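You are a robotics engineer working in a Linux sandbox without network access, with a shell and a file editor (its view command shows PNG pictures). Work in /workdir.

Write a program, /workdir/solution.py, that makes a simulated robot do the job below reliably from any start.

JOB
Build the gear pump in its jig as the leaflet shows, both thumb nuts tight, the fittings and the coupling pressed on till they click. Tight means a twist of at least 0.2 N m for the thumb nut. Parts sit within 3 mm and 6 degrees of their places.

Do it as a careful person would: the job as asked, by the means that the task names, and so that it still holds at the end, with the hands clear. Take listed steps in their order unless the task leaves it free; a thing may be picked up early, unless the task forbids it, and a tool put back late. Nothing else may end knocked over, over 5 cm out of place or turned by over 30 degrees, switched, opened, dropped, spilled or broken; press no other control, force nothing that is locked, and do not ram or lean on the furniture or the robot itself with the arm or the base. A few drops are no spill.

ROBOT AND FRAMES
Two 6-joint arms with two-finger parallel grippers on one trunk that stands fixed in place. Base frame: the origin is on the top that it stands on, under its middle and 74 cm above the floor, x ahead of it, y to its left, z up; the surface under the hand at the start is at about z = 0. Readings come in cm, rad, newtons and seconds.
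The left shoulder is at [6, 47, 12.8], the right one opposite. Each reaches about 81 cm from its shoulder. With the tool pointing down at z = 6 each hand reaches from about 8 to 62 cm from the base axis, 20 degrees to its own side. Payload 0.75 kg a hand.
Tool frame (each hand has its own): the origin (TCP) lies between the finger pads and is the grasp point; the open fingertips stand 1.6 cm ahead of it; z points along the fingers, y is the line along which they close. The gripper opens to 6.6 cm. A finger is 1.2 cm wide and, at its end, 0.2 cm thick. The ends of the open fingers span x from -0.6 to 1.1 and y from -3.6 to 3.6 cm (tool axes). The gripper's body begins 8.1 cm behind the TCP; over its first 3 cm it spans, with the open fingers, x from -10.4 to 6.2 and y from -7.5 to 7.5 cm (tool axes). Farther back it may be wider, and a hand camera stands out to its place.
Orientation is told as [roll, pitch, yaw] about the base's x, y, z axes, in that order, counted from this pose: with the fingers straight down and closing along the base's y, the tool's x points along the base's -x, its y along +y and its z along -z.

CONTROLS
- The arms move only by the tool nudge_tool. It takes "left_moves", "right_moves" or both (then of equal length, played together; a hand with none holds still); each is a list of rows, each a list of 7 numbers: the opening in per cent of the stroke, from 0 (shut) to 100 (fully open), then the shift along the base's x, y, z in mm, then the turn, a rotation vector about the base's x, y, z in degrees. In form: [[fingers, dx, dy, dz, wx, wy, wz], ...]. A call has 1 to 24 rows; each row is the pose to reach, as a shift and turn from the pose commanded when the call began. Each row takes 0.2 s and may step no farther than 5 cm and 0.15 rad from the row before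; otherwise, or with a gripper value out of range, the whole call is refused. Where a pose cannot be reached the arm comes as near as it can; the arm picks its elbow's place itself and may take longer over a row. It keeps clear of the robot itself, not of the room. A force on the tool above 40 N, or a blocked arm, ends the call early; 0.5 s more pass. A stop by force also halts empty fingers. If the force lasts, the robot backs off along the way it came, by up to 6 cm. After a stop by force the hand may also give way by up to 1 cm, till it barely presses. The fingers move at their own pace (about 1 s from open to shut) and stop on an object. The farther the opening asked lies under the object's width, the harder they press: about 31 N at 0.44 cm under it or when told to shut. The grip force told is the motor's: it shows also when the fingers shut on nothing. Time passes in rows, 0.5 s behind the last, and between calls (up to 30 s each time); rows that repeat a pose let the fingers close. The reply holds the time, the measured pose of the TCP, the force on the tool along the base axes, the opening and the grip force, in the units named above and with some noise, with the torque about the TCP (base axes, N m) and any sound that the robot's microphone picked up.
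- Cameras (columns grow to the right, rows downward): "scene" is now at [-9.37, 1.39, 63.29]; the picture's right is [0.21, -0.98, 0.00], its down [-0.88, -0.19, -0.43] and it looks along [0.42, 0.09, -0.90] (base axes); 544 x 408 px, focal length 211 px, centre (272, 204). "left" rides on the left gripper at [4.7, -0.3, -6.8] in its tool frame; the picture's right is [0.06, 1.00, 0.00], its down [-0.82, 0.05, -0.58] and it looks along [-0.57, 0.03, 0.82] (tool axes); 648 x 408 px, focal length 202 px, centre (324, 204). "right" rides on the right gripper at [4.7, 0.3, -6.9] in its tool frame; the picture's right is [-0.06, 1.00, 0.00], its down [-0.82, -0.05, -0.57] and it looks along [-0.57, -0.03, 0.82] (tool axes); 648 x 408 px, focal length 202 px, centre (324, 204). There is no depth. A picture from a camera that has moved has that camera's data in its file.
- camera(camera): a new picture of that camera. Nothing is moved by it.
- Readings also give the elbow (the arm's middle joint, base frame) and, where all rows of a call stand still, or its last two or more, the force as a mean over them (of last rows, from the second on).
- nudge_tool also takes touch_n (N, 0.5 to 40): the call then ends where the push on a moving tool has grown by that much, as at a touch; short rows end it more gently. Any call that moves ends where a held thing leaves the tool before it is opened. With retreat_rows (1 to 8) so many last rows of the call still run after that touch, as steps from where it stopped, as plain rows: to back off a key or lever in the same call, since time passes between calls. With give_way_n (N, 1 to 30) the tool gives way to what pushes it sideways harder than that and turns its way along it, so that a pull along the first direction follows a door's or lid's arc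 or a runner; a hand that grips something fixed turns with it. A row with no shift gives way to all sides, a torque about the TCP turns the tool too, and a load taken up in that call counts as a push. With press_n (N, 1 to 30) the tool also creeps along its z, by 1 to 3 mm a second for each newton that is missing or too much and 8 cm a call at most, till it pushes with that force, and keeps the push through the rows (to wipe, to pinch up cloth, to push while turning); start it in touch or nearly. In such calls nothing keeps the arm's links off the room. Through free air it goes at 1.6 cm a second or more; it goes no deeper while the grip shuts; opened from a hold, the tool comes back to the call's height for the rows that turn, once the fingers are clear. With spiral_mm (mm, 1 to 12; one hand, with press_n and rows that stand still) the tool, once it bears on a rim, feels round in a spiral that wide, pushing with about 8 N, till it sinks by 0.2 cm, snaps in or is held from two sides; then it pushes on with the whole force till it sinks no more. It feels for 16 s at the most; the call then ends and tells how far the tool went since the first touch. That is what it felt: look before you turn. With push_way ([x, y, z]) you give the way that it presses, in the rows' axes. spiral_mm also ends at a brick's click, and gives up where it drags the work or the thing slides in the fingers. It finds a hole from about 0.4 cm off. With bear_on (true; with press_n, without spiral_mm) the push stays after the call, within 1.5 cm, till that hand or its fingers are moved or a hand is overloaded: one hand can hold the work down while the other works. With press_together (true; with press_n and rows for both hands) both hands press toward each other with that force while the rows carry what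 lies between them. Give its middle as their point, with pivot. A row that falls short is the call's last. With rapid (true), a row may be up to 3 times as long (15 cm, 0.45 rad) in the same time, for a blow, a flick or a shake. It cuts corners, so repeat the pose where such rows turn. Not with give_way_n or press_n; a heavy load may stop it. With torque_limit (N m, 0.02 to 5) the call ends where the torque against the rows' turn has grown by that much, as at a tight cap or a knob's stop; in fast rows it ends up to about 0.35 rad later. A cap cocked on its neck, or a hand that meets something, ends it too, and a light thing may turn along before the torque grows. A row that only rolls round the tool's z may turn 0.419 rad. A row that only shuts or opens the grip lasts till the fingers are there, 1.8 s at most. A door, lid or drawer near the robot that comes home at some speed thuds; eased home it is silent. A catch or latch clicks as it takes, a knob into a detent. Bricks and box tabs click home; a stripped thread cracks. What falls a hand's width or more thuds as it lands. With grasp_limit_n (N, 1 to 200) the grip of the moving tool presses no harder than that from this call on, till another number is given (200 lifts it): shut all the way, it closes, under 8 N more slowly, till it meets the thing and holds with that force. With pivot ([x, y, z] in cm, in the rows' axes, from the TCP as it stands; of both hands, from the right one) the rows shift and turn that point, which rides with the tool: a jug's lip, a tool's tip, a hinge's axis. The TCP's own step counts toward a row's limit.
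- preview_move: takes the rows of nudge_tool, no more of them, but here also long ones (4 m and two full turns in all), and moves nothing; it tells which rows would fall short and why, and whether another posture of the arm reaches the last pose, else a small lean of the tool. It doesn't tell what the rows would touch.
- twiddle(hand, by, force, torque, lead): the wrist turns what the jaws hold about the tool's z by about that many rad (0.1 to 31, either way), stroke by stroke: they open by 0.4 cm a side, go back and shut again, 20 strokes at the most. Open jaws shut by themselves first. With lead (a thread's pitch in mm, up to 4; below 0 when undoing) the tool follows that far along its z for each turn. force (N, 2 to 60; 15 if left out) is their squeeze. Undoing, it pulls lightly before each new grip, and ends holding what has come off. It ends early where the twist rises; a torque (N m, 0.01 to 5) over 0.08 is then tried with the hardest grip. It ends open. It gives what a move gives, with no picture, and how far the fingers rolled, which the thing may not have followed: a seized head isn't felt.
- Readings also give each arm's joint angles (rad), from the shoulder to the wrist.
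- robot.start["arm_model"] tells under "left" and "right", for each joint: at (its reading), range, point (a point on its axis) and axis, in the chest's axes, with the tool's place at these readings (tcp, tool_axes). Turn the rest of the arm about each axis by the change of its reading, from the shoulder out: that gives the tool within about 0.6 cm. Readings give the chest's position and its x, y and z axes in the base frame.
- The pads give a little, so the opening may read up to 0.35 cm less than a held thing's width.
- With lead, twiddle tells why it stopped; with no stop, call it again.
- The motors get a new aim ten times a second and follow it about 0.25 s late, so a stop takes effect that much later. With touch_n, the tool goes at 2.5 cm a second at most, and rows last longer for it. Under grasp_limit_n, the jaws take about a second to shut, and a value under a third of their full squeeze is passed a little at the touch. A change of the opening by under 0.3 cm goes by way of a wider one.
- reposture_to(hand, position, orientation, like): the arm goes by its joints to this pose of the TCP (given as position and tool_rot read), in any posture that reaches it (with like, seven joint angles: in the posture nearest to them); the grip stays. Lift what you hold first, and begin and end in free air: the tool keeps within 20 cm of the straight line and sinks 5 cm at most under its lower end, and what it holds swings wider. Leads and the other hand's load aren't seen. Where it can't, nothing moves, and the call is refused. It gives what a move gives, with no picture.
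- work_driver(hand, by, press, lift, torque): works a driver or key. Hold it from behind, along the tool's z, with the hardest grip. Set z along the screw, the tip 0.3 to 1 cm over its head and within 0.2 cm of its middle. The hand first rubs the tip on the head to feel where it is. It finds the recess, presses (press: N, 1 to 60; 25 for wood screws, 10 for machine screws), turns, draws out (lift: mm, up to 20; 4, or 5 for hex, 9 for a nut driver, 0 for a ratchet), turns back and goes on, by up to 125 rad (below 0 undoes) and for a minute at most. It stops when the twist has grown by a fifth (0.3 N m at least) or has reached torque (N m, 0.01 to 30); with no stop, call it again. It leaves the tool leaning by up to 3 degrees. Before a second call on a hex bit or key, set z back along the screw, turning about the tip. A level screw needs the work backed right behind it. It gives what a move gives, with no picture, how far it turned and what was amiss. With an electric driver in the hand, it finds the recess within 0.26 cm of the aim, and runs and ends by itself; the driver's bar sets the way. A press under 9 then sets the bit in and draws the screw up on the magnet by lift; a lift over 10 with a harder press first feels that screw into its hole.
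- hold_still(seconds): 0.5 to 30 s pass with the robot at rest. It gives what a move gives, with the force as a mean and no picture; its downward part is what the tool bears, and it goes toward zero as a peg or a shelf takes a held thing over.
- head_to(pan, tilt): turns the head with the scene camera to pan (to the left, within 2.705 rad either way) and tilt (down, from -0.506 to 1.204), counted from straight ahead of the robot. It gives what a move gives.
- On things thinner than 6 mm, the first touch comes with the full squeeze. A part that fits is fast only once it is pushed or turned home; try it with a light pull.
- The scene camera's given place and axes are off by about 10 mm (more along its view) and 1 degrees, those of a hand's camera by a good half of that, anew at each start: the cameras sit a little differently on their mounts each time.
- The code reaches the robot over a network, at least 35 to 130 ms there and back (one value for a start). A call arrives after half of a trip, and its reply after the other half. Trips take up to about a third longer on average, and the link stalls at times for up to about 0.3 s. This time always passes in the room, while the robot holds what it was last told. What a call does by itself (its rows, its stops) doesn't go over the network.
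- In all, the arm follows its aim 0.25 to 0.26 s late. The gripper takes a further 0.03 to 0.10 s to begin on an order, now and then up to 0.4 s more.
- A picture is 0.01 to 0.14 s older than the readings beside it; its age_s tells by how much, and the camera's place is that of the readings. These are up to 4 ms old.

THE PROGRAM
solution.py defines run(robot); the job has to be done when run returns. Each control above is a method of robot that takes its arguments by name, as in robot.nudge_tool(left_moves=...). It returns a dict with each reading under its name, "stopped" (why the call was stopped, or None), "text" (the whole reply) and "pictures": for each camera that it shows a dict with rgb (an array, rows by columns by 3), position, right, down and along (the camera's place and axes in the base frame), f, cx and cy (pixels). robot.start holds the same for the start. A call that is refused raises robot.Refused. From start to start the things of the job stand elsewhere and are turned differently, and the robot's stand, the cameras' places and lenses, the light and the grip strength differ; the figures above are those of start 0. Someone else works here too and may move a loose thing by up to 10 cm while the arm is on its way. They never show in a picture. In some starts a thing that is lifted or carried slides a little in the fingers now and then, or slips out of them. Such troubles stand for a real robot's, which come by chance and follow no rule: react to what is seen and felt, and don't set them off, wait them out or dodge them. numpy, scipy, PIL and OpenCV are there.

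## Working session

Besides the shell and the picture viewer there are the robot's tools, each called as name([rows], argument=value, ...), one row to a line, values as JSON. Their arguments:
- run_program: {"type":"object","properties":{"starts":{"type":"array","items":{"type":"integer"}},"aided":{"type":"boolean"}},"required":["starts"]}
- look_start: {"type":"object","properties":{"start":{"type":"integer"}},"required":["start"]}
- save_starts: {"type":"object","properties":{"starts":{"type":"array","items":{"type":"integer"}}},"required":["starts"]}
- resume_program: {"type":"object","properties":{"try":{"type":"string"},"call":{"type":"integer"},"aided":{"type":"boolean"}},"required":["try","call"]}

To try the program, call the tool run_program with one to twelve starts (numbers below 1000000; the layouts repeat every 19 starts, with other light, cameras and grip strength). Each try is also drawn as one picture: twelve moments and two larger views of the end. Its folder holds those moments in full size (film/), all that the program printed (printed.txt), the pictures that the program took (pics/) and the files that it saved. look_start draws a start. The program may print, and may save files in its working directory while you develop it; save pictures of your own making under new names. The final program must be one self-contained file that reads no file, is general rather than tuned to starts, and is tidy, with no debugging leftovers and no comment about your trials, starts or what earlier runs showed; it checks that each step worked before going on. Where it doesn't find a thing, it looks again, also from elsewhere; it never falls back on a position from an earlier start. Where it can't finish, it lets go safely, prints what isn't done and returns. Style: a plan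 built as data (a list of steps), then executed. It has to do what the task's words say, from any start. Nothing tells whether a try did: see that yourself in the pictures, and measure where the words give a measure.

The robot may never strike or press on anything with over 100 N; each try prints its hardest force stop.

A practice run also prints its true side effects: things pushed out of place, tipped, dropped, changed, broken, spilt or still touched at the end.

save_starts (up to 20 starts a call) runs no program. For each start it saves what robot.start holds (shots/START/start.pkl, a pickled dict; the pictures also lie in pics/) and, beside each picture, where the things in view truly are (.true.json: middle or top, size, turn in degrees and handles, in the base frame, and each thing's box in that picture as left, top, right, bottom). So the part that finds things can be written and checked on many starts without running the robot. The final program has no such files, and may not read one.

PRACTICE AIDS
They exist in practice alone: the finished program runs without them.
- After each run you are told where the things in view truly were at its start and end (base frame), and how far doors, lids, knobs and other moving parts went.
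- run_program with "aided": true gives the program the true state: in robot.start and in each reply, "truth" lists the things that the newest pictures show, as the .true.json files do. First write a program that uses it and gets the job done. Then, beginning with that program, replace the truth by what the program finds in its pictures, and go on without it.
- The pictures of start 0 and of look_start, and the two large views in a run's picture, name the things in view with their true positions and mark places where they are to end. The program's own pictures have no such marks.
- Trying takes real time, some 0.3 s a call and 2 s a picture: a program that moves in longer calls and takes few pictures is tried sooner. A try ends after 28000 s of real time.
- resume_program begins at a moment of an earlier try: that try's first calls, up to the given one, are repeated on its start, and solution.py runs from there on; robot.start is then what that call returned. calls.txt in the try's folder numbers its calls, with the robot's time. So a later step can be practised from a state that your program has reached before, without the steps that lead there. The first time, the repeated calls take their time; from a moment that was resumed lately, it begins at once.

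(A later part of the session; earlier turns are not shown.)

```bash
cd /workdir && ls && ls runs | tail -20 && cat dev/harness.py && cat dev/pack.py && cat dev/pack_nuts.py
```

```text
dev
pics
py
runs
shots
solution.py
start0
tmp
030_start71
030_start72
030_start73
030_start74
030_start75
030_start77
030_start78
030_start79
031_start80
031_start81
031_start82
031_start83
031_start84
031_start85
031_start86
031_start87
031_start88
031_start89
035_start88
035_start89
"""Development harness: logging, checkpoints, overlays."""
import sys,os,pickle,time,traceback,resource; sys.path.insert(0,'/workdir/dev')
os.environ.setdefault('OPENBLAS_NUM_THREADS','1')
import pump, rig
from pump import *
from rig import say
cv2.setNumThreads(1)
PINCH=np.array([0.3,0,1.55])
MM=np.array([10,10,10,57.3,57.3,57.3])
def f(v): return '['+' '.join('%.1f'%x for x in np.ravel(v))+']'
KINDS={'idler axle':AXLE,'dowel':DOWEL,'drive gear':DRIVE_GEAR,'idler gear':IDLER_GEAR,'gear housing':HOUSING,'pump cover':COVER,'small washer':WASHER,'flanged bush':BUSH,'thumb nut':NUT,'inlet fitting':INLET,'outlet fitting':OUTLET,'drive coupling':COUPLING,'shaft block':SHAFT_BLOCK,'fitting block':FITTING_BLOCK,'ribbed rest':REST}
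NAME={id(k.shape):k.name for k in KINDS.values()}
class S: robot=None; nfit=0; draw=True; b=None; quiet=0; views=None; seen={}
def overlay(v,shape,T,label,others=(),pad=10):
    S.nfit+=1
    pts=shape.outline(origin(inv(T)@v.camera))[0]; w=carry(T,pts); px=v.project(w); ok=v.sees(w,others)
    ins=v.inside(px)
    if not ins.any() or not S.draw: return
    lo,hi=px[ins].min(0),px[ins].max(0); u=np.round((lo+hi)/2); r=int(max(hi-lo)*.6)+pad
    im=cv2.resize(cv2.getRectSubPix(v.rgb[:,:,::-1].copy(),(2*r,2*r),tuple(u+.5)),(380,380),interpolation=cv2.INTER_CUBIC)
    for q,o in zip(px,ok): cv2.circle(im,tuple(np.round(((q-u-.5+r)*190/r-.5)).astype(int).tolist()),1 if o else 0,(0,255,0) if o else (0,0,255),-1)
    im=im[::-1,::-1].copy(); cv2.putText(im,f'{S.nfit} '+label,(4,16),0,0.55,(0,255,255),1); os.makedirs('fits',exist_ok=True); cv2.imwrite('fits/%03d.jpg'%S.nfit,im,[1,92])
def wrap(cls,name,after,before=None):
    g=getattr(cls,name)
    def w(*a,**k):
        if before: before(*a,**k)
        r=g(*a,**k); after(r,*a,**k); return r
    setattr(cls,name,w)
def base_true():
    if not hasattr(S,'base'):
        ts=[t for t in getattr(S.robot,'seen',{}).values() if t['name']=='pump base']
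        if not ts: return origin(S.b.jig)
        S.base=np.array(ts[0]['centre'])
    return S.base
def vs(kind,T):
    """Believed against true."""
    c=carry(T,kind.middle[None])[0]+(base_true()-origin(S.b.jig))*[1,1,0]
    ts=[t for t in getattr(S.robot,'now',[]) if KINDS.get(t['name']) is kind]
    if not ts: return 'true ?'
    t=min(ts,key=lambda t:norm(c-t['centre']))
    return f"err {f(10*(c-t['centre']))} tilt {57.3*tilt(T):.0f}/{t['tilt']}"
def install(robot):
    S.robot=robot
    wrap(Bench,'__init__',lambda r,b,*a: setattr(S,'b',b))
    def onfit(r,views,shape,expected,cov,start=None,reaches=None,others=()):
        if sys._getframe(2).f_code.co_name=='recognise': return
        n=NAME.get(id(shape),'jig' if shape.solids else 'fingers')
        overlay(views[-1],shape,r.pose,f'{n} {r.support:.2f}',others)
        say(f'  #{S.nfit} c{robot.n} fit {n} {f(gap(expected,r.pose)*MM)} sup {r.support:.2f} n{r.count}')
    def onrec(r,views,kind,expected,cov,others=()):
        S.fits=S.fits[-5:]+[r]
        if S.quiet: return
        overlay(views[-1],kind.shape,r.pose,f'{kind.name} {r.merit:.2f}',others)
        who=sys._getframe(2); who=(who.f_back if who.f_code.co_name=='<genexpr>' else who); who=(who.f_back if who.f_code.co_name=='best_of' else who).f_code.co_name
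        say(f'  #{S.nfit} c{robot.n} {who} {kind.name} {f(gap(expected,r.pose)*MM)} n{r.count} merit {r.merit:.2f} {vs(kind,r.pose)}')
    wrap(pump,'fit',onfit); wrap(pump,'recognise',onrec)
    wrap(Finder,'close_ups',lambda r,*a: setattr(S,'views',r))
    def pregauge(b,arm,*a): S.quiet=1; S.before=(arm.load.pose.copy(),arm.load.doubt.copy()); S.looks=[]; S.fits=[]
    def ongauge(r,b,arm,joints,play=.35):
        S.quiet=0; t=arm.load; v=S.looks[-1][0]
        overlay(v,t.kind.shape,t.pose,f'{t.kind.name} gauge {r}')
        say(f'  #{S.nfit} c{robot.n} GAUGE {t.kind.name} {"SLID" if r[1] else "firm" if r[0] else "STRANGE"} {f(gap(S.before[0],t.pose)*MM)} merits {" ".join("%.2f"%x.merit for x in S.fits[-3:])} before {vs(t.kind,arm.tool@S.before[0])} after {vs(t.kind,arm.tool@t.pose)}')
        os.makedirs('gauge',exist_ok=True)
        open(f'gauge/{robot.n}.pk','wb').write(pickled(dict(n=robot.n,k=t.kind,before=S.before,after=t.pose,mount=arm.mount,opening=arm.opening,play=play,jig=b.jig,down=-arm.tool_at(joints)[2,:3],
            looks=[(dict(rgb=v.rgb,f=v.focal,cx=v.centre[0]+.5,cy=v.centre[1]+.5),T,tr) for v,T,tr in S.looks])))
    S.looks=[]; S.fits=[]
    wrap(Handler,'gauge',ongauge,pregauge)
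    wrap(Arm,'look',lambda v,a: S.looks.append((v,a.tool,getattr(robot,'now',[]))) or S.looks.__delitem__(slice(0,-3)))
    def prestock(b,*a): S.quiet=1
    def onstock(r,b,chart,kind):
        S.quiet=0; say(f'  c{robot.n} stands {kind.name} {f(origin(r.pose))} merit {r.merit:.2f} {vs(kind,r.pose) if r.merit else ""}')
    wrap(Finder,'standing',onstock,prestock)
    def oninspect(r,b,kind,place,span,likely):
        S.quiet=0
        for v in S.views: overlay(v,kind.shape,r.pose,f'{kind.name} {r.merit:.2f}',b.obstacles(),30)
        say(f'  #{S.nfit} c{robot.n} INSPECT {kind.name} at {f(place)} -> {f(origin(r.pose))} merit {r.merit:.2f} sup {r.support:.2f} n{r.count} {vs(kind,r.pose)} cpu {time.process_time():.0f}')
    def preinspect(b,*a):
        S.quiet=1; S.last=pickled((b,a))
    wrap(Finder,'inspect',oninspect,preinspect)
    def onups(r,b,*a):
        os.makedirs('insp',exist_ok=True)
        open(f'insp/{robot.n}.pk','wb').write(pickled((S.last,[(dict(rgb=v.rgb,f=v.focal,cx=v.centre[0]+.5,cy=v.centre[1]+.5),v.camera,v.blockers) for v in r],getattr(robot,'now',[]))))
    wrap(Finder,'close_ups',onups)
    wrap(Arm,'settle',lambda r,a,*x,**k: say(f'  c{robot.n} settle {f(r*MM)}'))
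    wrap(Arm,'line',lambda r,a,goal,*x,**k: (not r) and say(f'  c{robot.n} line {f(gap(goal@pose(PINCH),a.tool@pose(PINCH))*MM)} z {origin(a.tool@pose(PINCH))[2]:.2f} F {f(a.reply[a.side+"_wrist_force"])} w {a.opening} CUT'))
    wrap(Arm,'set_opening',lambda r,a,w,**k: w==0 and say(f'  c{robot.n} shut -> {a.opening} {a.reply[a.side+"_finger_force"]}N'))
    wrap(Builder,'accept',lambda r,b,thing,step: b.offset(thing,step)[0]<1.5 and (say('  accept',r,'%.2f %.2f'%b.offset(thing,step)),tell(b,thing.kind)))
    wrap(Builder,'screw_on',lambda r,b,arm: say('  SCREWED',r,'%.1f'%b.turned,arm.heard))
    def ontight(r,b,arm): say('  TIGHTEN',r,' '.join('%.3f:%.2f'%x for x in S.tw)); S.tw=None
    S.tw=None
    wrap(Builder,'tighten',ontight,lambda b,arm: setattr(S,'tw',[(arm.joints[5],arm.reply[arm.side+'_ft_torque'][2])]))
    wrap(Arm,'shove',lambda r,a,c: S.tw and S.tw.append((a.joints[5],a.reply[a.side+'_ft_torque'][2])))
    wrap(Builder,'press_home',lambda r,b,arm: say('  PRESSED',r,arm.heard,f(arm.reply[arm.side+'_wrist_force'])))
    def ontake(r,a,reply):
        extra={k:v for k,v in reply.items() if not k.startswith(('left_','right_','chest','head','right joints','left joints')) and not k.startswith('stopped in') and k not in('t','text','pictures','truth','arm_model','stops so far') and v}
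        if extra: say(f'  c{robot.n} !',str(extra)[:170])
    wrap(Arm,'take',ontake)
    def onhold(h,b,thing,*a,**k):
        if sys._getframe(2).f_code.co_name in('grasp','attempt'): say('  hold',thing.kind.name,f(origin(h.start)),'->',f(origin(h.goal)),h.arm and h.arm.side,round(float(h.strain),1),'leans',round(float(180-57.3*tilt(h.take))),round(float(180-57.3*tilt(h.put))),'yaws',round(float(57.3*heading(h.take))),round(float(57.3*heading(h.put))))
    wrap(Handler,'best_hold',onhold); wrap(Handler,'next_hold',onhold)
    wrap(Arm,'lower',lambda r,a,goal,p,*x,**k: say(f'  c{robot.n} lower {f(gap(goal@pose(p),a.tool@pose(p))*MM)} z {origin(a.tool@pose(p))[2]:.2f} F {f(a.reply[a.side+"_wrist_force"])} w {a.opening}'))

    wrap(Builder,'carry_out',lambda *a: None,lambda b,step: save(b,f'{PLAN.index(step) if step in PLAN else "?"} {step.kind.name}'))
    def onrecover(b,step,trouble):
        S.quiet=0; say(f'TROUBLE c{robot.n}',trouble); save(b,'recover')
        if not isinstance(trouble,Trouble): say(''.join(traceback.format_exception(trouble)))
    wrap(Builder,'recover',lambda *a: None,onrecover)
    wrap(Builder,'stand_down',lambda r,b: (robot.camera(camera='scene'),save(b,'end'),say('rss',resource.getrusage(0).ru_maxrss//1000)))
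    for name in('survey','carry_out'):
        def guard(g):
            def w(*a):
                try: return g(*a)
                except Exception: say('FATAL',traceback.format_exc()); raise
            return w
        setattr(Builder,name,guard(getattr(Builder,name)))
class Saver(pickle.Pickler):
    def persistent_id(s,o):
        if o is S.robot: return 'robot'
        if o is ROUGH: return 'rough'
        if isinstance(o,Kind): return 'k:'+o.name
class Loader(pickle.Unpickler):
    def persistent_load(s,i): return S.robot if i=='robot' else ROUGH if i=='rough' else next(k for k in [*KINDS.values(),LEAFLET,CARTON,STAND] if 'k:'+k.name==i)
def pickled(o):
    import io; s=io.BytesIO(); Saver(s).dump(o); return s.getvalue()
def unpickled(d):
    import io; return Loader(io.BytesIO(d)).load()
def save(b,tag):
    os.makedirs('ck',exist_ok=True); Saver(open(f'ck/{S.robot.n}.pk','wb')).dump((b,tag)); say(f'== c{S.robot.n} {tag} t {max(a.reply["t"] for a in b.arms):.0f} cpu {time.process_time():.0f} {time.strftime("%H:%M")}')
def restore(path): return Loader(open(path,'rb')).load()
def tell(b,kind):
    base=base_true()
    for t in getattr(S.robot,'now',[]):
        if KINDS.get(t['name']) is kind and norm(np.array(t['centre'][:2])-base[:2])<8: say('  TRUTH',t['name'],f(np.array(t['centre'][:2])-base[:2]),'z',t['foot_top_z'],'yaw',t['yaw'],'tilt',t['tilt'])
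def inject(robot,drops):
    """Let the part go on the way: drops maps a step's number to the number of the call after the grasp."""
    S.count=None; S.step=None
    wrap(Builder,'carry_out',lambda *a: None,lambda b,step: setattr(S,'step',PLAN.index(step)))
    wrap(Handler,'grasp',lambda r,b,*a: setattr(S,'count',drops.pop(S.step,None)))
    nudge=robot.nudge_tool
    def nudge_tool(**kw):
        if S.count is not None:
            S.count-=1
            if S.count<0:
                S.count=None; key=[k for k in kw if k.endswith('moves')][0]; arm=S.b.arms[key[0]=='r']
                if arm.load:
                    rows=kw[key]; k=int(np.random.default_rng(robot.n).integers(len(rows))); g=min(100,100*(arm.load.kind.width+.8)/6.6)
                    rows=rows[:k]+[[g,*r[1:]] for r in (rows[k:]+rows[-1:]*2)[:3]]
                    r=nudge(**{key:rows}); say(f'INJECTED c{robot.n} drop of',arm.load.kind.name,'at',r[arm.side+'_position'])
                    return dict(nudge(**{key:[[0.,0,0,0,0,0,0]]}),stopped='slip')
        return nudge(**kw)
    robot.nudge_tool=nudge_tool
def main(robot,drops=None):
    robot=rig.Proxy(robot); install(robot)
    if drops: inject(robot,drops)
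    pump.run(robot)
"""solution.py = pump + logging in one file. Optional argument: a dict of drops by layout."""
import sys
src={n:open(f'/workdir/dev/{n}.py').read().replace("sys.path.insert(0,'/workdir/dev')","pass") for n in ('pump','rig','harness')}
drops=sys.argv[1] if len(sys.argv)>1 else None
open('/workdir/solution.py','w').write(f'''import sys, types
SOURCES = {src!r}
for name, text in SOURCES.items():
    sys.modules[name] = types.ModuleType(name)
    exec(compile(text, "/workdir/dev/" + name + ".py", "exec"), sys.modules[name].__dict__)
def run(robot):
    sys.modules["harness"].main(robot{f", {drops}.get(sys.modules['rig'].start_no())" if drops else ""})
''')
"""Logged short job: housing, cover, washers, nuts."""
import subprocess,sys
subprocess.run(['/workdir/py','/workdir/dev/pack.py'])
s=open('/workdir/solution.py').read()
s=s.replace('def run(robot):\n    sys.modules["harness"]','''def run(robot):
    pump=sys.modules["pump"]; H=sys.modules["harness"]
    pump.PLAN[:]=[s for s in pump.PLAN if s.kind in (pump.HOUSING,pump.COVER,pump.WASHER,pump.NUT)]
    pump.ATTEMPTS=2
    def after(r,arm,*a,**k):
        if "%s" == "peek": H.S.robot.camera(camera=arm.side)
    H.wrap(pump.Arm,"roll",after)
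    sys.modules["harness"]''' % (sys.argv[1] if len(sys.argv)>1 else ''))
open('/workdir/solution.py','w').write(s)
```

```bash
cd /workdir && cat dev/src/h_job.py
```

```text
# ---------------------------------------------------------------- the job

FINGERTIPS = 1.9    # how far they stand ahead of the TCP when they hold something
LEAD = 0.0175       # how far a thumb nut sinks for each rad
SWEEP = 2.8         # how far the tool rolls either way
TIGHT = 0.2         # N m
TURNING = 60        # a nut that is not tight after so many rad is not on its thread
ATTEMPTS = 10
DITHER = [(0, 0, 0), (0, 0, 0), (0.12, 0, 0), (-0.06, 0.1, 0), (-0.06, -0.1, 0)]


@dataclass
class Step:
    """Fit a part of this kind. Heights are those of its underside, in the jig's frame."""
    kind: Kind
    place: tuple
    seat: float         # where it ends
    entry: float        # where its close fit begins
    clear: float        # above which it meets nothing
    finish: str = "rest"

    @property
    def stop(self):
        """How far the part is lowered before it is finished."""
        return self.entry if self.finish == "screw" else self.seat


class Builder(Handler):
    fast = False        # whether the present step's part has clicked or got tight
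    turned = 0.0        # how far it has been screwed on

    def fitted(self, kind):
        return [thing for thing in self.things if thing.fitted and thing.kind is kind]

    def sight_jig(self, view, arm, step):
        """Where the jig lies as the arm reckons at this moment. The cover has play, so it guides only what sits in it."""
        shape = Shape().join(JIG, pose())
        for thing in self.things:
            if thing.fitted:
                shape.join(thing.kind.shape, inv(self.jig) @ thing.pose, edges=thing.kind is COVER and step.place not in STUDS)
        if self.fitted(HOUSING):
            shape.edges = shape.edges[(shape.edges[:, 2] < PLATE_TOP + 0.1) | (shape.edges[:, 2] > COVER_TOP - 0.1)]
        others = [(thing.kind.shape, thing.pose) for thing in self.things if not thing.fitted]
        others += [(arm.load.kind.shape, arm.tool @ arm.load.pose)] if arm.load else []
        found = fit([view], shape, self.jig, spread(0.1, 0.005), others=others)
        return found.pose if found.support > 0.4 else self.jig

    def place_of(self, step, height):
        """The pose of the step's part at that height over its place."""
        turn = 0.0
        if step.kind is IDLER_GEAR:
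            turn = TOOTH / 2 - heading(inv(self.jig) @ self.fitted(DRIVE_GEAR)[0].pose)
        return self.jig @ pose((*step.place, height), turn * Z)

    def line_up(self, arm, step, near, dither):
        """Look at the held part's place. Returns the tool's pose for its stop."""
        view, thing = arm.look(), arm.load
        shift = self.sight_jig(view, arm, step) @ inv(self.jig)
        if step.kind is IDLER_GEAR:
            mate = self.fitted(DRIVE_GEAR)[0]
            found = fit([view], mate.kind.shape, shift @ mate.pose, spread(0.05, (0.01, 0.01, 0.03)), others=[(thing.kind.shape, arm.tool @ thing.pose)])
            mate.pose = inv(shift) @ found.pose
        return pose(dither) @ tool_for(thing.kind, thing.pose, shift @ self.place_of(step, step.stop), near)

    def sink(self, arm, target):
        """Lower a part that has entered its place. True if it, or the fingertips beyond it, get down to the target."""
        foot = origin(arm.load.pose)
        depth = origin((arm.tool - target) @ pose(foot))[2]
        return arm.lower(pose(-(depth + 0.15) * Z) @ arm.tool, foot) < 0.7 + max(FINGERTIPS - foot[2], 0)

    def insert(self, arm, step, near):
        """Bring the held part to its place and lower it to its stop."""
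        thing, entry, clear = arm.load, step.entry - step.stop, step.clear - step.stop
        kind, goal = thing.kind, self.place_of(step, step.stop)
        for tries, dither in enumerate(DITHER):
            seen, slid = self.gauge(arm, self.reach_up(arm, tool_for(kind, thing.pose, goal, near), clear + 2.5, clear + 1.6), 1.6 if tries else 0.35)
            if not seen:
                raise Trouble(f"the {kind.name} is not held as it should be")
            target = tool_for(kind, thing.pose, goal, near)
            if slid and (np.pi - tilt(target) > kind.steepest + 0.05 or self.strain(arm, target[None], kind.width + 0.8, kind.width, self.obstacles())[0] > 25):
                raise Trouble(f"the {kind.name} has slid too far in the fingers")
            self.travel(arm, self.reach_up(arm, target, clear + 2.5, clear + 1.6))
            arm.line(pose((clear + 1.2) * Z) @ target, 0.8)
            target, foot = self.line_up(arm, step, near, dither), origin(thing.pose)
            if clear > entry:
                arm.lower(pose((clear + 0.4) * Z) @ target, foot)
                arm.settle(target, foot, 0.07)
            arm.lower(pose((entry + 0.5) * Z) @ target, foot)
            target, foot = self.line_up(arm, step, near, dither), origin(thing.pose)
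            arm.settle(target, foot)
            left = arm.lower(pose((entry - 0.45) * Z) @ target, foot, 0.33)
            if left < 0.9 if step.finish == "screw" else left < 0.2 and self.sink(arm, target):
                return
            arm.line(pose(1.0 * Z) @ arm.tool, 0.5)
            self.lift(arm)
        raise Trouble(f"the {kind.name} does not go in")

    def tighten(self, arm):
        """Turn on by small steps. True once the nut has borne a twist well over the one asked for."""
        twists = []
        while len(twists) < 16 and arm.joints[5] < JOINT_HIGH[5] - 0.04 and arm.grips(NUT):
            arm.shove(np.r_[np.zeros(5), 0.03])
            twists.append(arm.reply[arm.side + "_ft_torque"][2])
            if sum(twist > 1.55 * TIGHT for twist in twists) > 2:
                return True
        return False

    def regrip(self, arm, nut):
        """Open the hand, roll it back and shut it squarely on the nut again."""
        def astride():
            return pose(origin(nut.pose) + NUT.grip * Z, Z * heading(arm.tool @ DOWN)) @ DOWN @ pose(-NUT.pinch)
        arm.set_opening(NUT.width + 1.1)
        miss = gap(astride(), arm.tool)
        if miss[2] < -0.7 or norm(miss[:2]) > 0.4:
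            self.rise(arm, 1.6 - miss[2])
        arm.roll(-SWEEP, 0.4, rapid=True)
        nut.pose, nut.doubt = pose(origin(nut.pose)), spread((0.15, 0.15, 0.05), 0.005)
        self.measure(arm.look(), nut)
        arm.settle(astride(), NUT.pinch, 0.2, 2)
        if arm.lower(pose(0.1 * Z) @ astride(), NUT.pinch, 0.5) < 0.5:
            arm.settle(astride(), NUT.pinch, 0.1, 2)
            arm.set_opening(0)
        if not arm.grips(NUT):
            raise Lost(nut, "was missed by the fingers")

    def screw_on(self, arm, step):
        """Turn the nut that stands on its stud, stroke by stroke. True once it is tight."""
        nut, limit, stiff = self.unload(arm), self.turned + TURNING, False
        while self.turned < limit:
            start, press = arm.joints[5], arm.bend(4, NUT.pinch) * (self.turned < 1)
            if press.any():
                arm.shove(press)
            tight = not arm.roll(SWEEP, 0.14, torque_limit=TIGHT) and self.tighten(arm)
            turn = max(arm.joints[5] - start, 1)
            self.turned += turn
            nut.pose[2, 3] = max(nut.pose[2, 3] - LEAD * turn, step.seat)
            if tight and (stiff or self.turned > 0.6 * (step.entry - step.seat) / LEAD):
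                return True
            if press.any():
                arm.shove(-press)
            stiff = tight
            self.regrip(arm, nut)
        return False

    def press_home(self, arm):
        """Press ever harder on the held part. True once it clicks."""
        def clicked():
            return "snap" in arm.heard or "click" in arm.heard
        bend, count = arm.bend(4, origin(arm.load.pose)), 0
        while count < (2 if clicked() else 7):
            count += 1
            if not arm.shove(bend):
                return clicked()
        arm.shove(-count * bend)
        return clicked()

    def offset(self, thing, step):
        """How far the thing is beside the step's seat, and how far above it."""
        miss, corners = inv(self.place_of(step, step.seat)) @ thing.pose, thing.kind.shape.corners
        aside = norm(carry(miss, thing.kind.middle[None])[0, :2]) + max(tilt(miss) - 0.08, 0) * 3
        return aside, (carry(miss, corners) - corners)[:, 2].max()

    def accept(self, thing, step):
        """Count the thing as fitted if it sits in the step's seat."""
        aside, above = self.offset(thing, step)
        thing.fitted = max(aside, above) < 0.6 if self.fast else aside < 0.3 and above < 0.35 and step.finish == "rest"
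        if thing.fitted:
            seat = self.place_of(step, step.seat)
            thing.pose = seat @ about(Z, heading(inv(seat) @ thing.pose) if thing.kind.turns == 12 else 0.0)
        return thing.fitted

    def check(self, arm, thing, step):
        """See that the part that was let go sits in its place."""
        view, seat = arm.look(), self.place_of(step, step.seat)
        shift = self.sight_jig(view, arm, step) @ inv(self.jig)
        seat = shift @ seat @ about(Z, heading(inv(seat) @ thing.pose) if thing.kind.turns == 12 else 0.0)
        seated, left = (recognise([view], thing.kind, T, thing.doubt, self.obstacles(thing)) for T in (seat, thing.pose))
        found = left if left.merit > seated.merit + 0.1 else seated
        thing.pose = inv(shift) @ found.pose
        if found.merit < 0.45 or not self.accept(thing, step):
            raise Lost(thing, "is not seen in its seat")

    def part_for(self, step):
        loose = [thing for thing in self.things if thing.kind is step.kind and not thing.fitted]
        seat = origin(self.place_of(step, step.seat))
        return min(loose, key=lambda thing: norm(origin(thing.pose) - seat)) if loose else self.search(step.kind)

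    def attempt(self, step):
        """Take the step's part one stage further. True once it is fitted."""
        thing, goal = self.part_for(step), self.place_of(step, step.stop)
        if self.accept(thing, step):
            return True
        aside, above = self.offset(thing, step)
        threaded = step.finish == "screw" and aside < 1 and above < 0.35 + 0.9 * (self.turned < TURNING)
        hold = self.best_hold(thing, thing.pose, goal, self.arms, step.kind.steepest) if threaded else self.next_hold(thing, goal)
        hold = self.grasp(thing, hold, step.kind.steepest if hold.goal is goal else 1.0)
        arm = hold.arm
        if not threaded:
            arm.heard, self.turned = "", 0.0
            self.lift(arm)
            if hold.goal is not goal:
                self.set_down(arm, hold.goal, hold.put)
                return False
            self.insert(arm, step, hold.put)
        try:
            self.fast = self.screw_on(arm, step) if step.finish == "screw" else step.finish == "press" and self.press_home(arm)
        finally:
            self.let_go(arm, thing)
        self.check(arm, thing, step)
        return True

    def recover(self, step, trouble):
        """Empty the hands, and find the thing again that was lost."""
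        if isinstance(trouble, Lost):
            thing = trouble.thing
            for arm in self.arms:
                if arm.load is thing:
                    self.let_go(arm, thing)
            self.things = [other for other in self.things if other is not thing]
            last = origin(thing.pose @ pose(thing.kind.middle))
            self.letdowns.append((thing.kind, last))
            self.search(thing.kind, last, [self.place_of(step, step.seat), thing.pose])
        for arm in self.arms:
            if arm.load:
                self.put_aside(arm)

    def carry_out(self, step):
        """Fit the step's part, whatever goes amiss on the way."""
        self.fast, self.turned, self.setbacks, trouble = False, 0.0, 0, None
        for _ in range(ATTEMPTS):
            try:
                if trouble:
                    self.recover(step, trouble)
                trouble = None
                if self.attempt(step):
                    return
            except (Trouble, self.robot.Refused) as error:
                print(f"Fitting the {step.kind.name}: {error}.")
                trouble, self.setbacks = error, self.setbacks + 1
        raise Missing(f"the {step.kind.name} could not be fitted")

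    def stand_down(self):
        """Put down what is held and take both hands away."""
        for arm in self.arms:
            if arm.load:
                with suppress(Trouble, self.robot.Refused):
                    self.put_aside(arm)
            with suppress(Trouble, self.robot.Refused):
                if arm.load:
                    self.let_go(arm, arm.load)
                self.park(arm)


PLAN = [
    Step(AXLE, IDLER_HOLE, seat=1.8, entry=BASE_TOP, clear=BASE_TOP),
    *(Step(DOWEL, hole, seat=1.8, entry=BASE_TOP, clear=BASE_TOP) for hole in DOWEL_HOLES),
    Step(DRIVE_GEAR, DRIVE_HOLE, seat=1.9, entry=BASE_TOP, clear=BASE_TOP),
    Step(IDLER_GEAR, IDLER_HOLE, seat=BASE_TOP, entry=4.4, clear=5.6),
    Step(HOUSING, (0, 0), seat=BASE_TOP, entry=5.4, clear=8.1),
    Step(COVER, (0, 0), seat=HOUSING_TOP, entry=5.6, clear=8.1),
    *(Step(WASHER, stud, seat=COVER_TOP, entry=STUD_TOP, clear=STUD_TOP) for stud in STUDS),
    Step(BUSH, DRIVE_HOLE, seat=4.7, entry=COVER_TOP, clear=8.1),
    *(Step(NUT, stud, seat=6.0, entry=STUD_TOP, clear=STUD_TOP, finish="screw") for stud in STUDS),
    Step(INLET, INLET_PORT, seat=4.8, entry=COVER_TOP, clear=COVER_TOP, finish="press"),
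    Step(OUTLET, OUTLET_PORT, seat=4.8, entry=COVER_TOP, clear=COVER_TOP, finish="press"),
    Step(COUPLING, DRIVE_HOLE, seat=6.9, entry=8.1, clear=8.1, finish="press"),
]


def run(robot):
    builder, done = Builder(robot), 0
    try:
        builder.survey()
        for step in PLAN:
            builder.carry_out(step)
            done += 1
        print("The pump is built.")
    except Exception as error:
        print(f"Stopped: {error}. Not fitted: {', '.join(step.kind.name for step in PLAN[done:])}.")
    builder.stand_down()
```

```bash
cd /workdir && cat dev/src/d_arm.py
```

```text
# ---------------------------------------------------------------- an arm

JOINT_LOW = np.array([-2.9, -1.2, 0.28, -2.0, 0.35, -2.95])
JOINT_HIGH = np.array([2.9, 1.35, 2.75, 2.0, 2.14, 2.95])
STIFFNESS = np.array([290, 290, 400, 40, 40, 40])    # N m per rad
ERROR_SPREAD = np.r_[[0.04] * 6, [0.25] * 3, [0.01] * 3, [0.08] * 3, [0.006] * 3]
STROKE = 6.6


class Arm:
    """One arm with its gripper and camera.

    Joint values are: heading, upper arm, elbow, forearm roll, wrist pitch, tool roll, as read.
    `errors` (joint zeros, shoulder pose, tool pose) turn these into the true pose of the tool.
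    """

    def __init__(self, robot, side):
        self.robot, self.side = robot, side
        model = robot.start["arm_model"][side]
        points = np.array(model["point"] + [model["tcp"]])[[1, 3, 5, 7]]
        self.shoulder = points[0] + robot.start["chest position"]
        self.links = norm(np.diff(points, axis=0))
        self.errors, self.offsets = np.zeros(18), [np.zeros(6)]
        self.grip, self.load, self.heard = 100.0, None, ""
        self.rising = True      # whether the shoulder last moved upward
        self.take(robot.start)
        self.lose_aim()
        self.lens = robot.start["pictures"][side]
        self.told_mount = inv(self.told) @ camera_pose(self.lens)
        self.mount = self.told_mount

    def chain(self, q):
        a, b, c, d, e, f = np.moveaxis(q, -1, 0)
        upper, fore, hand = (along(Z, length) for length in self.links)
        return (pose(self.shoulder) @ about(Z, a) @ about(Y, b) @ upper @ about(Y, c) @ fore
                @ about(Z, d) @ about(Y, e) @ about(Z, f) @ hand)

    def unchain(self, T):
        upper, fore, hand = self.links
        wrist = origin(T) - hand * T[..., :3, 2] - self.shoulder
        a = np.arctan2(wrist[..., 1], wrist[..., 0])
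        c = np.arccos(np.clip((norm(wrist) ** 2 - upper ** 2 - fore ** 2) / (2 * upper * fore), -1, 1))
        b = np.arctan2(norm(wrist[..., :2]), wrist[..., 2]) - np.arctan2(fore * np.sin(c), upper + fore * np.cos(c))
        M = about(Y, -b - c) @ about(Z, -a) @ T
        return np.stack([a, b, c, np.arctan2(M[..., 1, 2], M[..., 0, 2]), tilt(M), np.arctan2(M[..., 2, 1], -M[..., 2, 0])], -1)

    def footing(self, errors):
        return pose(self.shoulder + errors[6:9], errors[9:12]) @ pose(-self.shoulder)

    def tool_at(self, q, errors=None):
        errors = self.errors if errors is None else errors
        return self.footing(errors) @ self.chain(q + errors[:6]) @ pose(errors[12:15], errors[15:])

    def joints_for(self, T):
        errors = self.errors
        return self.unchain(inv(self.footing(errors)) @ T @ inv(pose(errors[12:15], errors[15:]))) - errors[:6]

    def room(self, q):
        """How far the joints stay from their limits; below 0 where the arm cannot go."""
        room = np.minimum(q - JOINT_LOW, JOINT_HIGH - q).min(-1)
        return np.minimum(room, q[..., 2] + self.errors[2] - 0.2)

    def friction(self, q):
        """How far each joint's aim leads it before it moves; the shoulder's grows with the reach."""
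        reach = self.links[0] * np.sin(q[1]) + self.links[1] * np.sin(q[1] + q[2])
        return np.array([2.5, np.interp(reach, (16, 38, 56), (9, 18, 21)), 5, 2.5, 3.5, 3]) * 1e-3

    @property
    def tool(self):
        return self.tool_at(self.joints)

    def take(self, reply):
        T = pose(reply[self.side + "_position"])
        T[:3, :3] = Rotation.from_euler("xyz", reply[self.side + "_tool_rot"]).as_matrix()
        self.told = T @ DOWN
        self.joints = self.unchain(self.told @ moved(pose(), np.median(self.offsets, 0)))
        self.opening = reply[self.side + "_gripper_width"]
        self.heard += str(reply.get("heard") or "")
        self.reply = reply

    def lose_aim(self):
        self.aim, self.ways, self.aim_known = self.joints, np.zeros(6), False

    def fix_aim(self):
        """In free air, command the pose that is read, so that the aim of the joints is known again."""
        if not self.aim_known:
            self.lose_aim()
            position, orientation = (list(self.reply[self.side + key]) for key in ("_position", "_tool_rot"))
            with suppress(self.robot.Refused):
                self.take(self.robot.reposture_to(hand=self.side, position=position, orientation=orientation))
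                self.aim_known = True

    def send(self, aims, **options):
        """Aim the joints at these values in turn. False if the move is cut short."""
        rows = gap(self.chain(self.aim), self.chain(aims))
        rows = [[float(self.grip), *(10 * row[:3]).tolist(), *np.degrees(row[3:]).tolist()] for row in rows]
        shoulder = self.joints[1]
        self.take(self.robot.nudge_tool(**{self.side + "_moves": rows}, **options))
        self.rising = self.joints[1] - shoulder < (0.0015 if self.rising else -0.0015)
        self.aim, whole = aims[-1], not self.reply["stopped"] and not any("out of reach" in key for key in self.reply)
        if not whole:
            self.lose_aim()
        if self.load and self.grip == 0 and self.opening < max(self.load.kind.width - 0.7, 0.35):
            raise Lost(self.load, "has left the fingers")
        return whole

    def follow(self, path, **options):
        """Go through these joint values, leading each joint by its friction. False if cut short."""
        ways, mark, aims = self.ways, self.joints, [self.aim]
        lead = self.aim - mark - ways * self.friction(mark)
        for q in path:
            going = np.abs(q - mark) > 0.0008
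            ways, mark = np.where(going, np.sign(q - mark), ways), np.where(going, q, mark)
            aim = q + lead + ways * self.friction(q)
            step = gap(self.chain(aims[-1]), self.chain(aim))
            aims += list(np.linspace(aims[-1], aim, int(max(norm(step[:3]) / 4.6, norm(step[3:]) / 0.14)) + 2)[1:])
        self.ways = ways
        return all(self.send(np.array(aims[first:first + 24]), **options) for first in range(1, len(aims), 24))

    def swing(self, *goals):
        """Go by the joints through these values, easing into the last."""
        path, start = [], self.joints
        for goal in goals:
            poses = self.chain(np.linspace(start, goal, 9))
            steps = gap(poses[:-1], poses[1:])
            count = int(8 * max(norm(steps[:, :3]).max() / 4.2, norm(steps[:, 3:]).max() / 0.13)) + 1
            path += list(np.linspace(start, goal, count + 1)[1:])
            start = goal
        last = path[-2] if len(path) > 1 else self.joints
        return self.follow(path[:-1] + [last + share * (start - last) for share in (0.65, 0.9, 1)])

    def line(self, goal, pace=1.5, **options):
        """Go straight to this true pose, by at most pace per row."""
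        start = self.tool
        change = gap(start, goal)
        count = int(max(norm(change[:3]) / pace, norm(change[3:]) / 0.1)) + 1
        shares = np.r_[np.arange(1, count), count - 0.3, count] / count
        return self.follow(self.joints_for(moved(start, np.outer(shares, change))), **options)

    def trim(self, goal, point, within, drop=0.0):
        """Bring a point of the tool over where goal has it, and down by drop, by the joints that can be trusted with it."""
        spot, scale = pose(point), 1 / np.array([within, within, 0.1 if drop else 0.3, 0.015, 0.015, 0.012])
        here, choices = self.tool @ spot, lattice(*[(0, 1)] * 6)[1:]
        wanted = (gap(here, goal @ spot) * [1, 1, 0, 1, 1, 1] - np.r_[drop * Z, 0, 0, 0]) * scale
        slopes = (gap(here, self.tool_at(self.joints + 1e-4 * np.eye(6)) @ spot) / 1e-4 * scale).T
        steps = np.linalg.pinv(slopes * choices[:, None]) @ wanted
        steps /= np.maximum(np.abs(steps).max(1, keepdims=True) / 0.15, 1)
        ways = np.where((np.arange(6) == 1) & (drop > 0), 1, self.ways)
        doubt = choices * (0.001 + 0.4 * self.friction(self.joints) * np.abs(np.sign(steps) - ways))
        misses = gap(here, self.tool_at(self.joints + steps) @ spot) * scale - wanted
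        cost = (misses ** 2).sum(1) + doubt ** 2 @ (slopes ** 2).sum(0)
        shares = (0.35, 0.7, 0.92, 1) if drop > 0.35 else (0.7, 1)
        return self.follow(self.joints + np.outer(shares, steps[np.argmin(cost)]))

    def settle(self, goal, point, within=0.05, tries=3):
        """Trim till a point of the tool is over where goal has it. Returns its miss."""
        for attempt in range(tries + 1):
            miss = gap(self.tool @ pose(point), goal @ pose(point))
            if attempt == tries or max(norm(miss[:2]) / within, norm(miss[3:]) / 0.016) < 1:
                return miss
            self.trim(goal, point, within)

    def lower(self, goal, point, stride=0.7, push=0.55):
        """Go down to goal in steps, or till the aim is that far beyond what holds the tool up.

        A shoulder that turns back may stick for longer. Returns how far above goal the point stays.
        """
        def height():
            return gap(goal @ pose(point), self.tool @ pose(point))[2]
        lead, ways, owed, left = self.aim - self.joints, self.ways, 0.0, height()
        for _ in range(24):
            if left < 0.08 or owed > push + 0.8 * self.rising:
                break
            step, rising = 0.3 if owed else min(left, stride), self.rising
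            going = self.trim(self.tool if owed else goal, point, 0.05, step)
            progress, left = left - height(), height()
            if not going:
                return left
            owed += step - progress
            if progress > 0.5 * step or rising > self.rising:
                lead, ways, owed = self.aim - self.joints, self.ways, 0.0
        if owed:
            self.ways = ways
            self.shove(self.joints + lead - self.aim)
        return left

    def roll(self, angle, pace, **options):
        """Turn the last joint alone to that angle, by at most pace per row. False if cut short.

        A stop takes the lead off all joints, so it is given back lest the arm sag.
        """
        others, ways = self.aim[:5], np.r_[self.ways[:5], np.sign(angle - self.aim[5])]
        aims = np.linspace(self.aim, np.r_[others, angle], int(abs(angle - self.aim[5]) / pace) + 2)[1:]
        whole = all(self.send(aims[first:first + 24], **options) for first in range(0, len(aims), 24))
        if not whole:
            self.shove(np.r_[others - self.aim[:5], 0])
        self.ways = ways
        return whole

    def shove(self, change):
        """Move the aim by this change of the joints, whether or not the arm can follow."""
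        return self.send(self.aim + np.outer((0.5, 1), change))

    def bend(self, force, point):
        """How far the aim must lead the joints for a point of the tool to press down with that force."""
        heights = origin(self.tool_at(self.joints + 1e-4 * np.eye(7, 6)) @ pose(point))[:, 2]
        return -force * (heights[:6] - heights[6]) / 1e-2 / STIFFNESS

    def set_opening(self, width):
        self.grip = float(np.clip(100 * width / STROKE, 0, 100))
        self.shove(np.zeros(6))

    def grips(self, kind):
        return abs(self.opening - kind.width + 0.15) < 0.35

    def look(self):
        picture = self.robot.camera(camera=self.side)["pictures"][self.side]
        told = camera_pose(picture) @ inv(self.told_mount)
        self.offsets.append(gap(pose(), inv(self.told) @ told))
        self.joints = self.unchain(told)
        view = View(picture, pose(), [(fingers(self.opening), pose())])
        view.joints = self.joints
        return self.place(view)

    def place(self, view):
        """Give one of this arm's views its pose, by what is now known of the arm's errors."""
        tool = self.tool_at(view.joints)
        view.camera, view.blockers = tool @ self.mount, [(shape, tool) for shape, _ in view.blockers]
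        return view

    def field(self):
        """The camera's view in the tool frame, past the open fingers."""
        return View(self.lens, self.mount, [(fingers(STROKE), pose())])

    def find_mount(self, pictures):
        """Learn where the camera truly sits from pictures of the open fingers."""
        views, shape = [View(picture, self.told_mount) for picture in pictures], fingers(STROKE)
        shape.solids, across = [], np.arange(-1.4, 1.41, 0.1)
        poses = pose(lattice(across, across, np.arange(-2.6, 2.61, 0.2)) @ self.told_mount[:3, :3].T)
        for width, count in ((6, 300), (2.5, 1)):
            poses = poses[np.argsort(-sum(contrast(view, shape, pose(), width, 400)(poses) for view in views))[:count]]
        covariance = spread((0.5, 0.5, 0.9), 0.007, self.told_mount) / len(views)
        found = fit(views, shape, pose(), covariance, poses[0], (6, 4, 3, 2, 1.5))
        self.mount = inv(found.pose) @ self.told_mount
```

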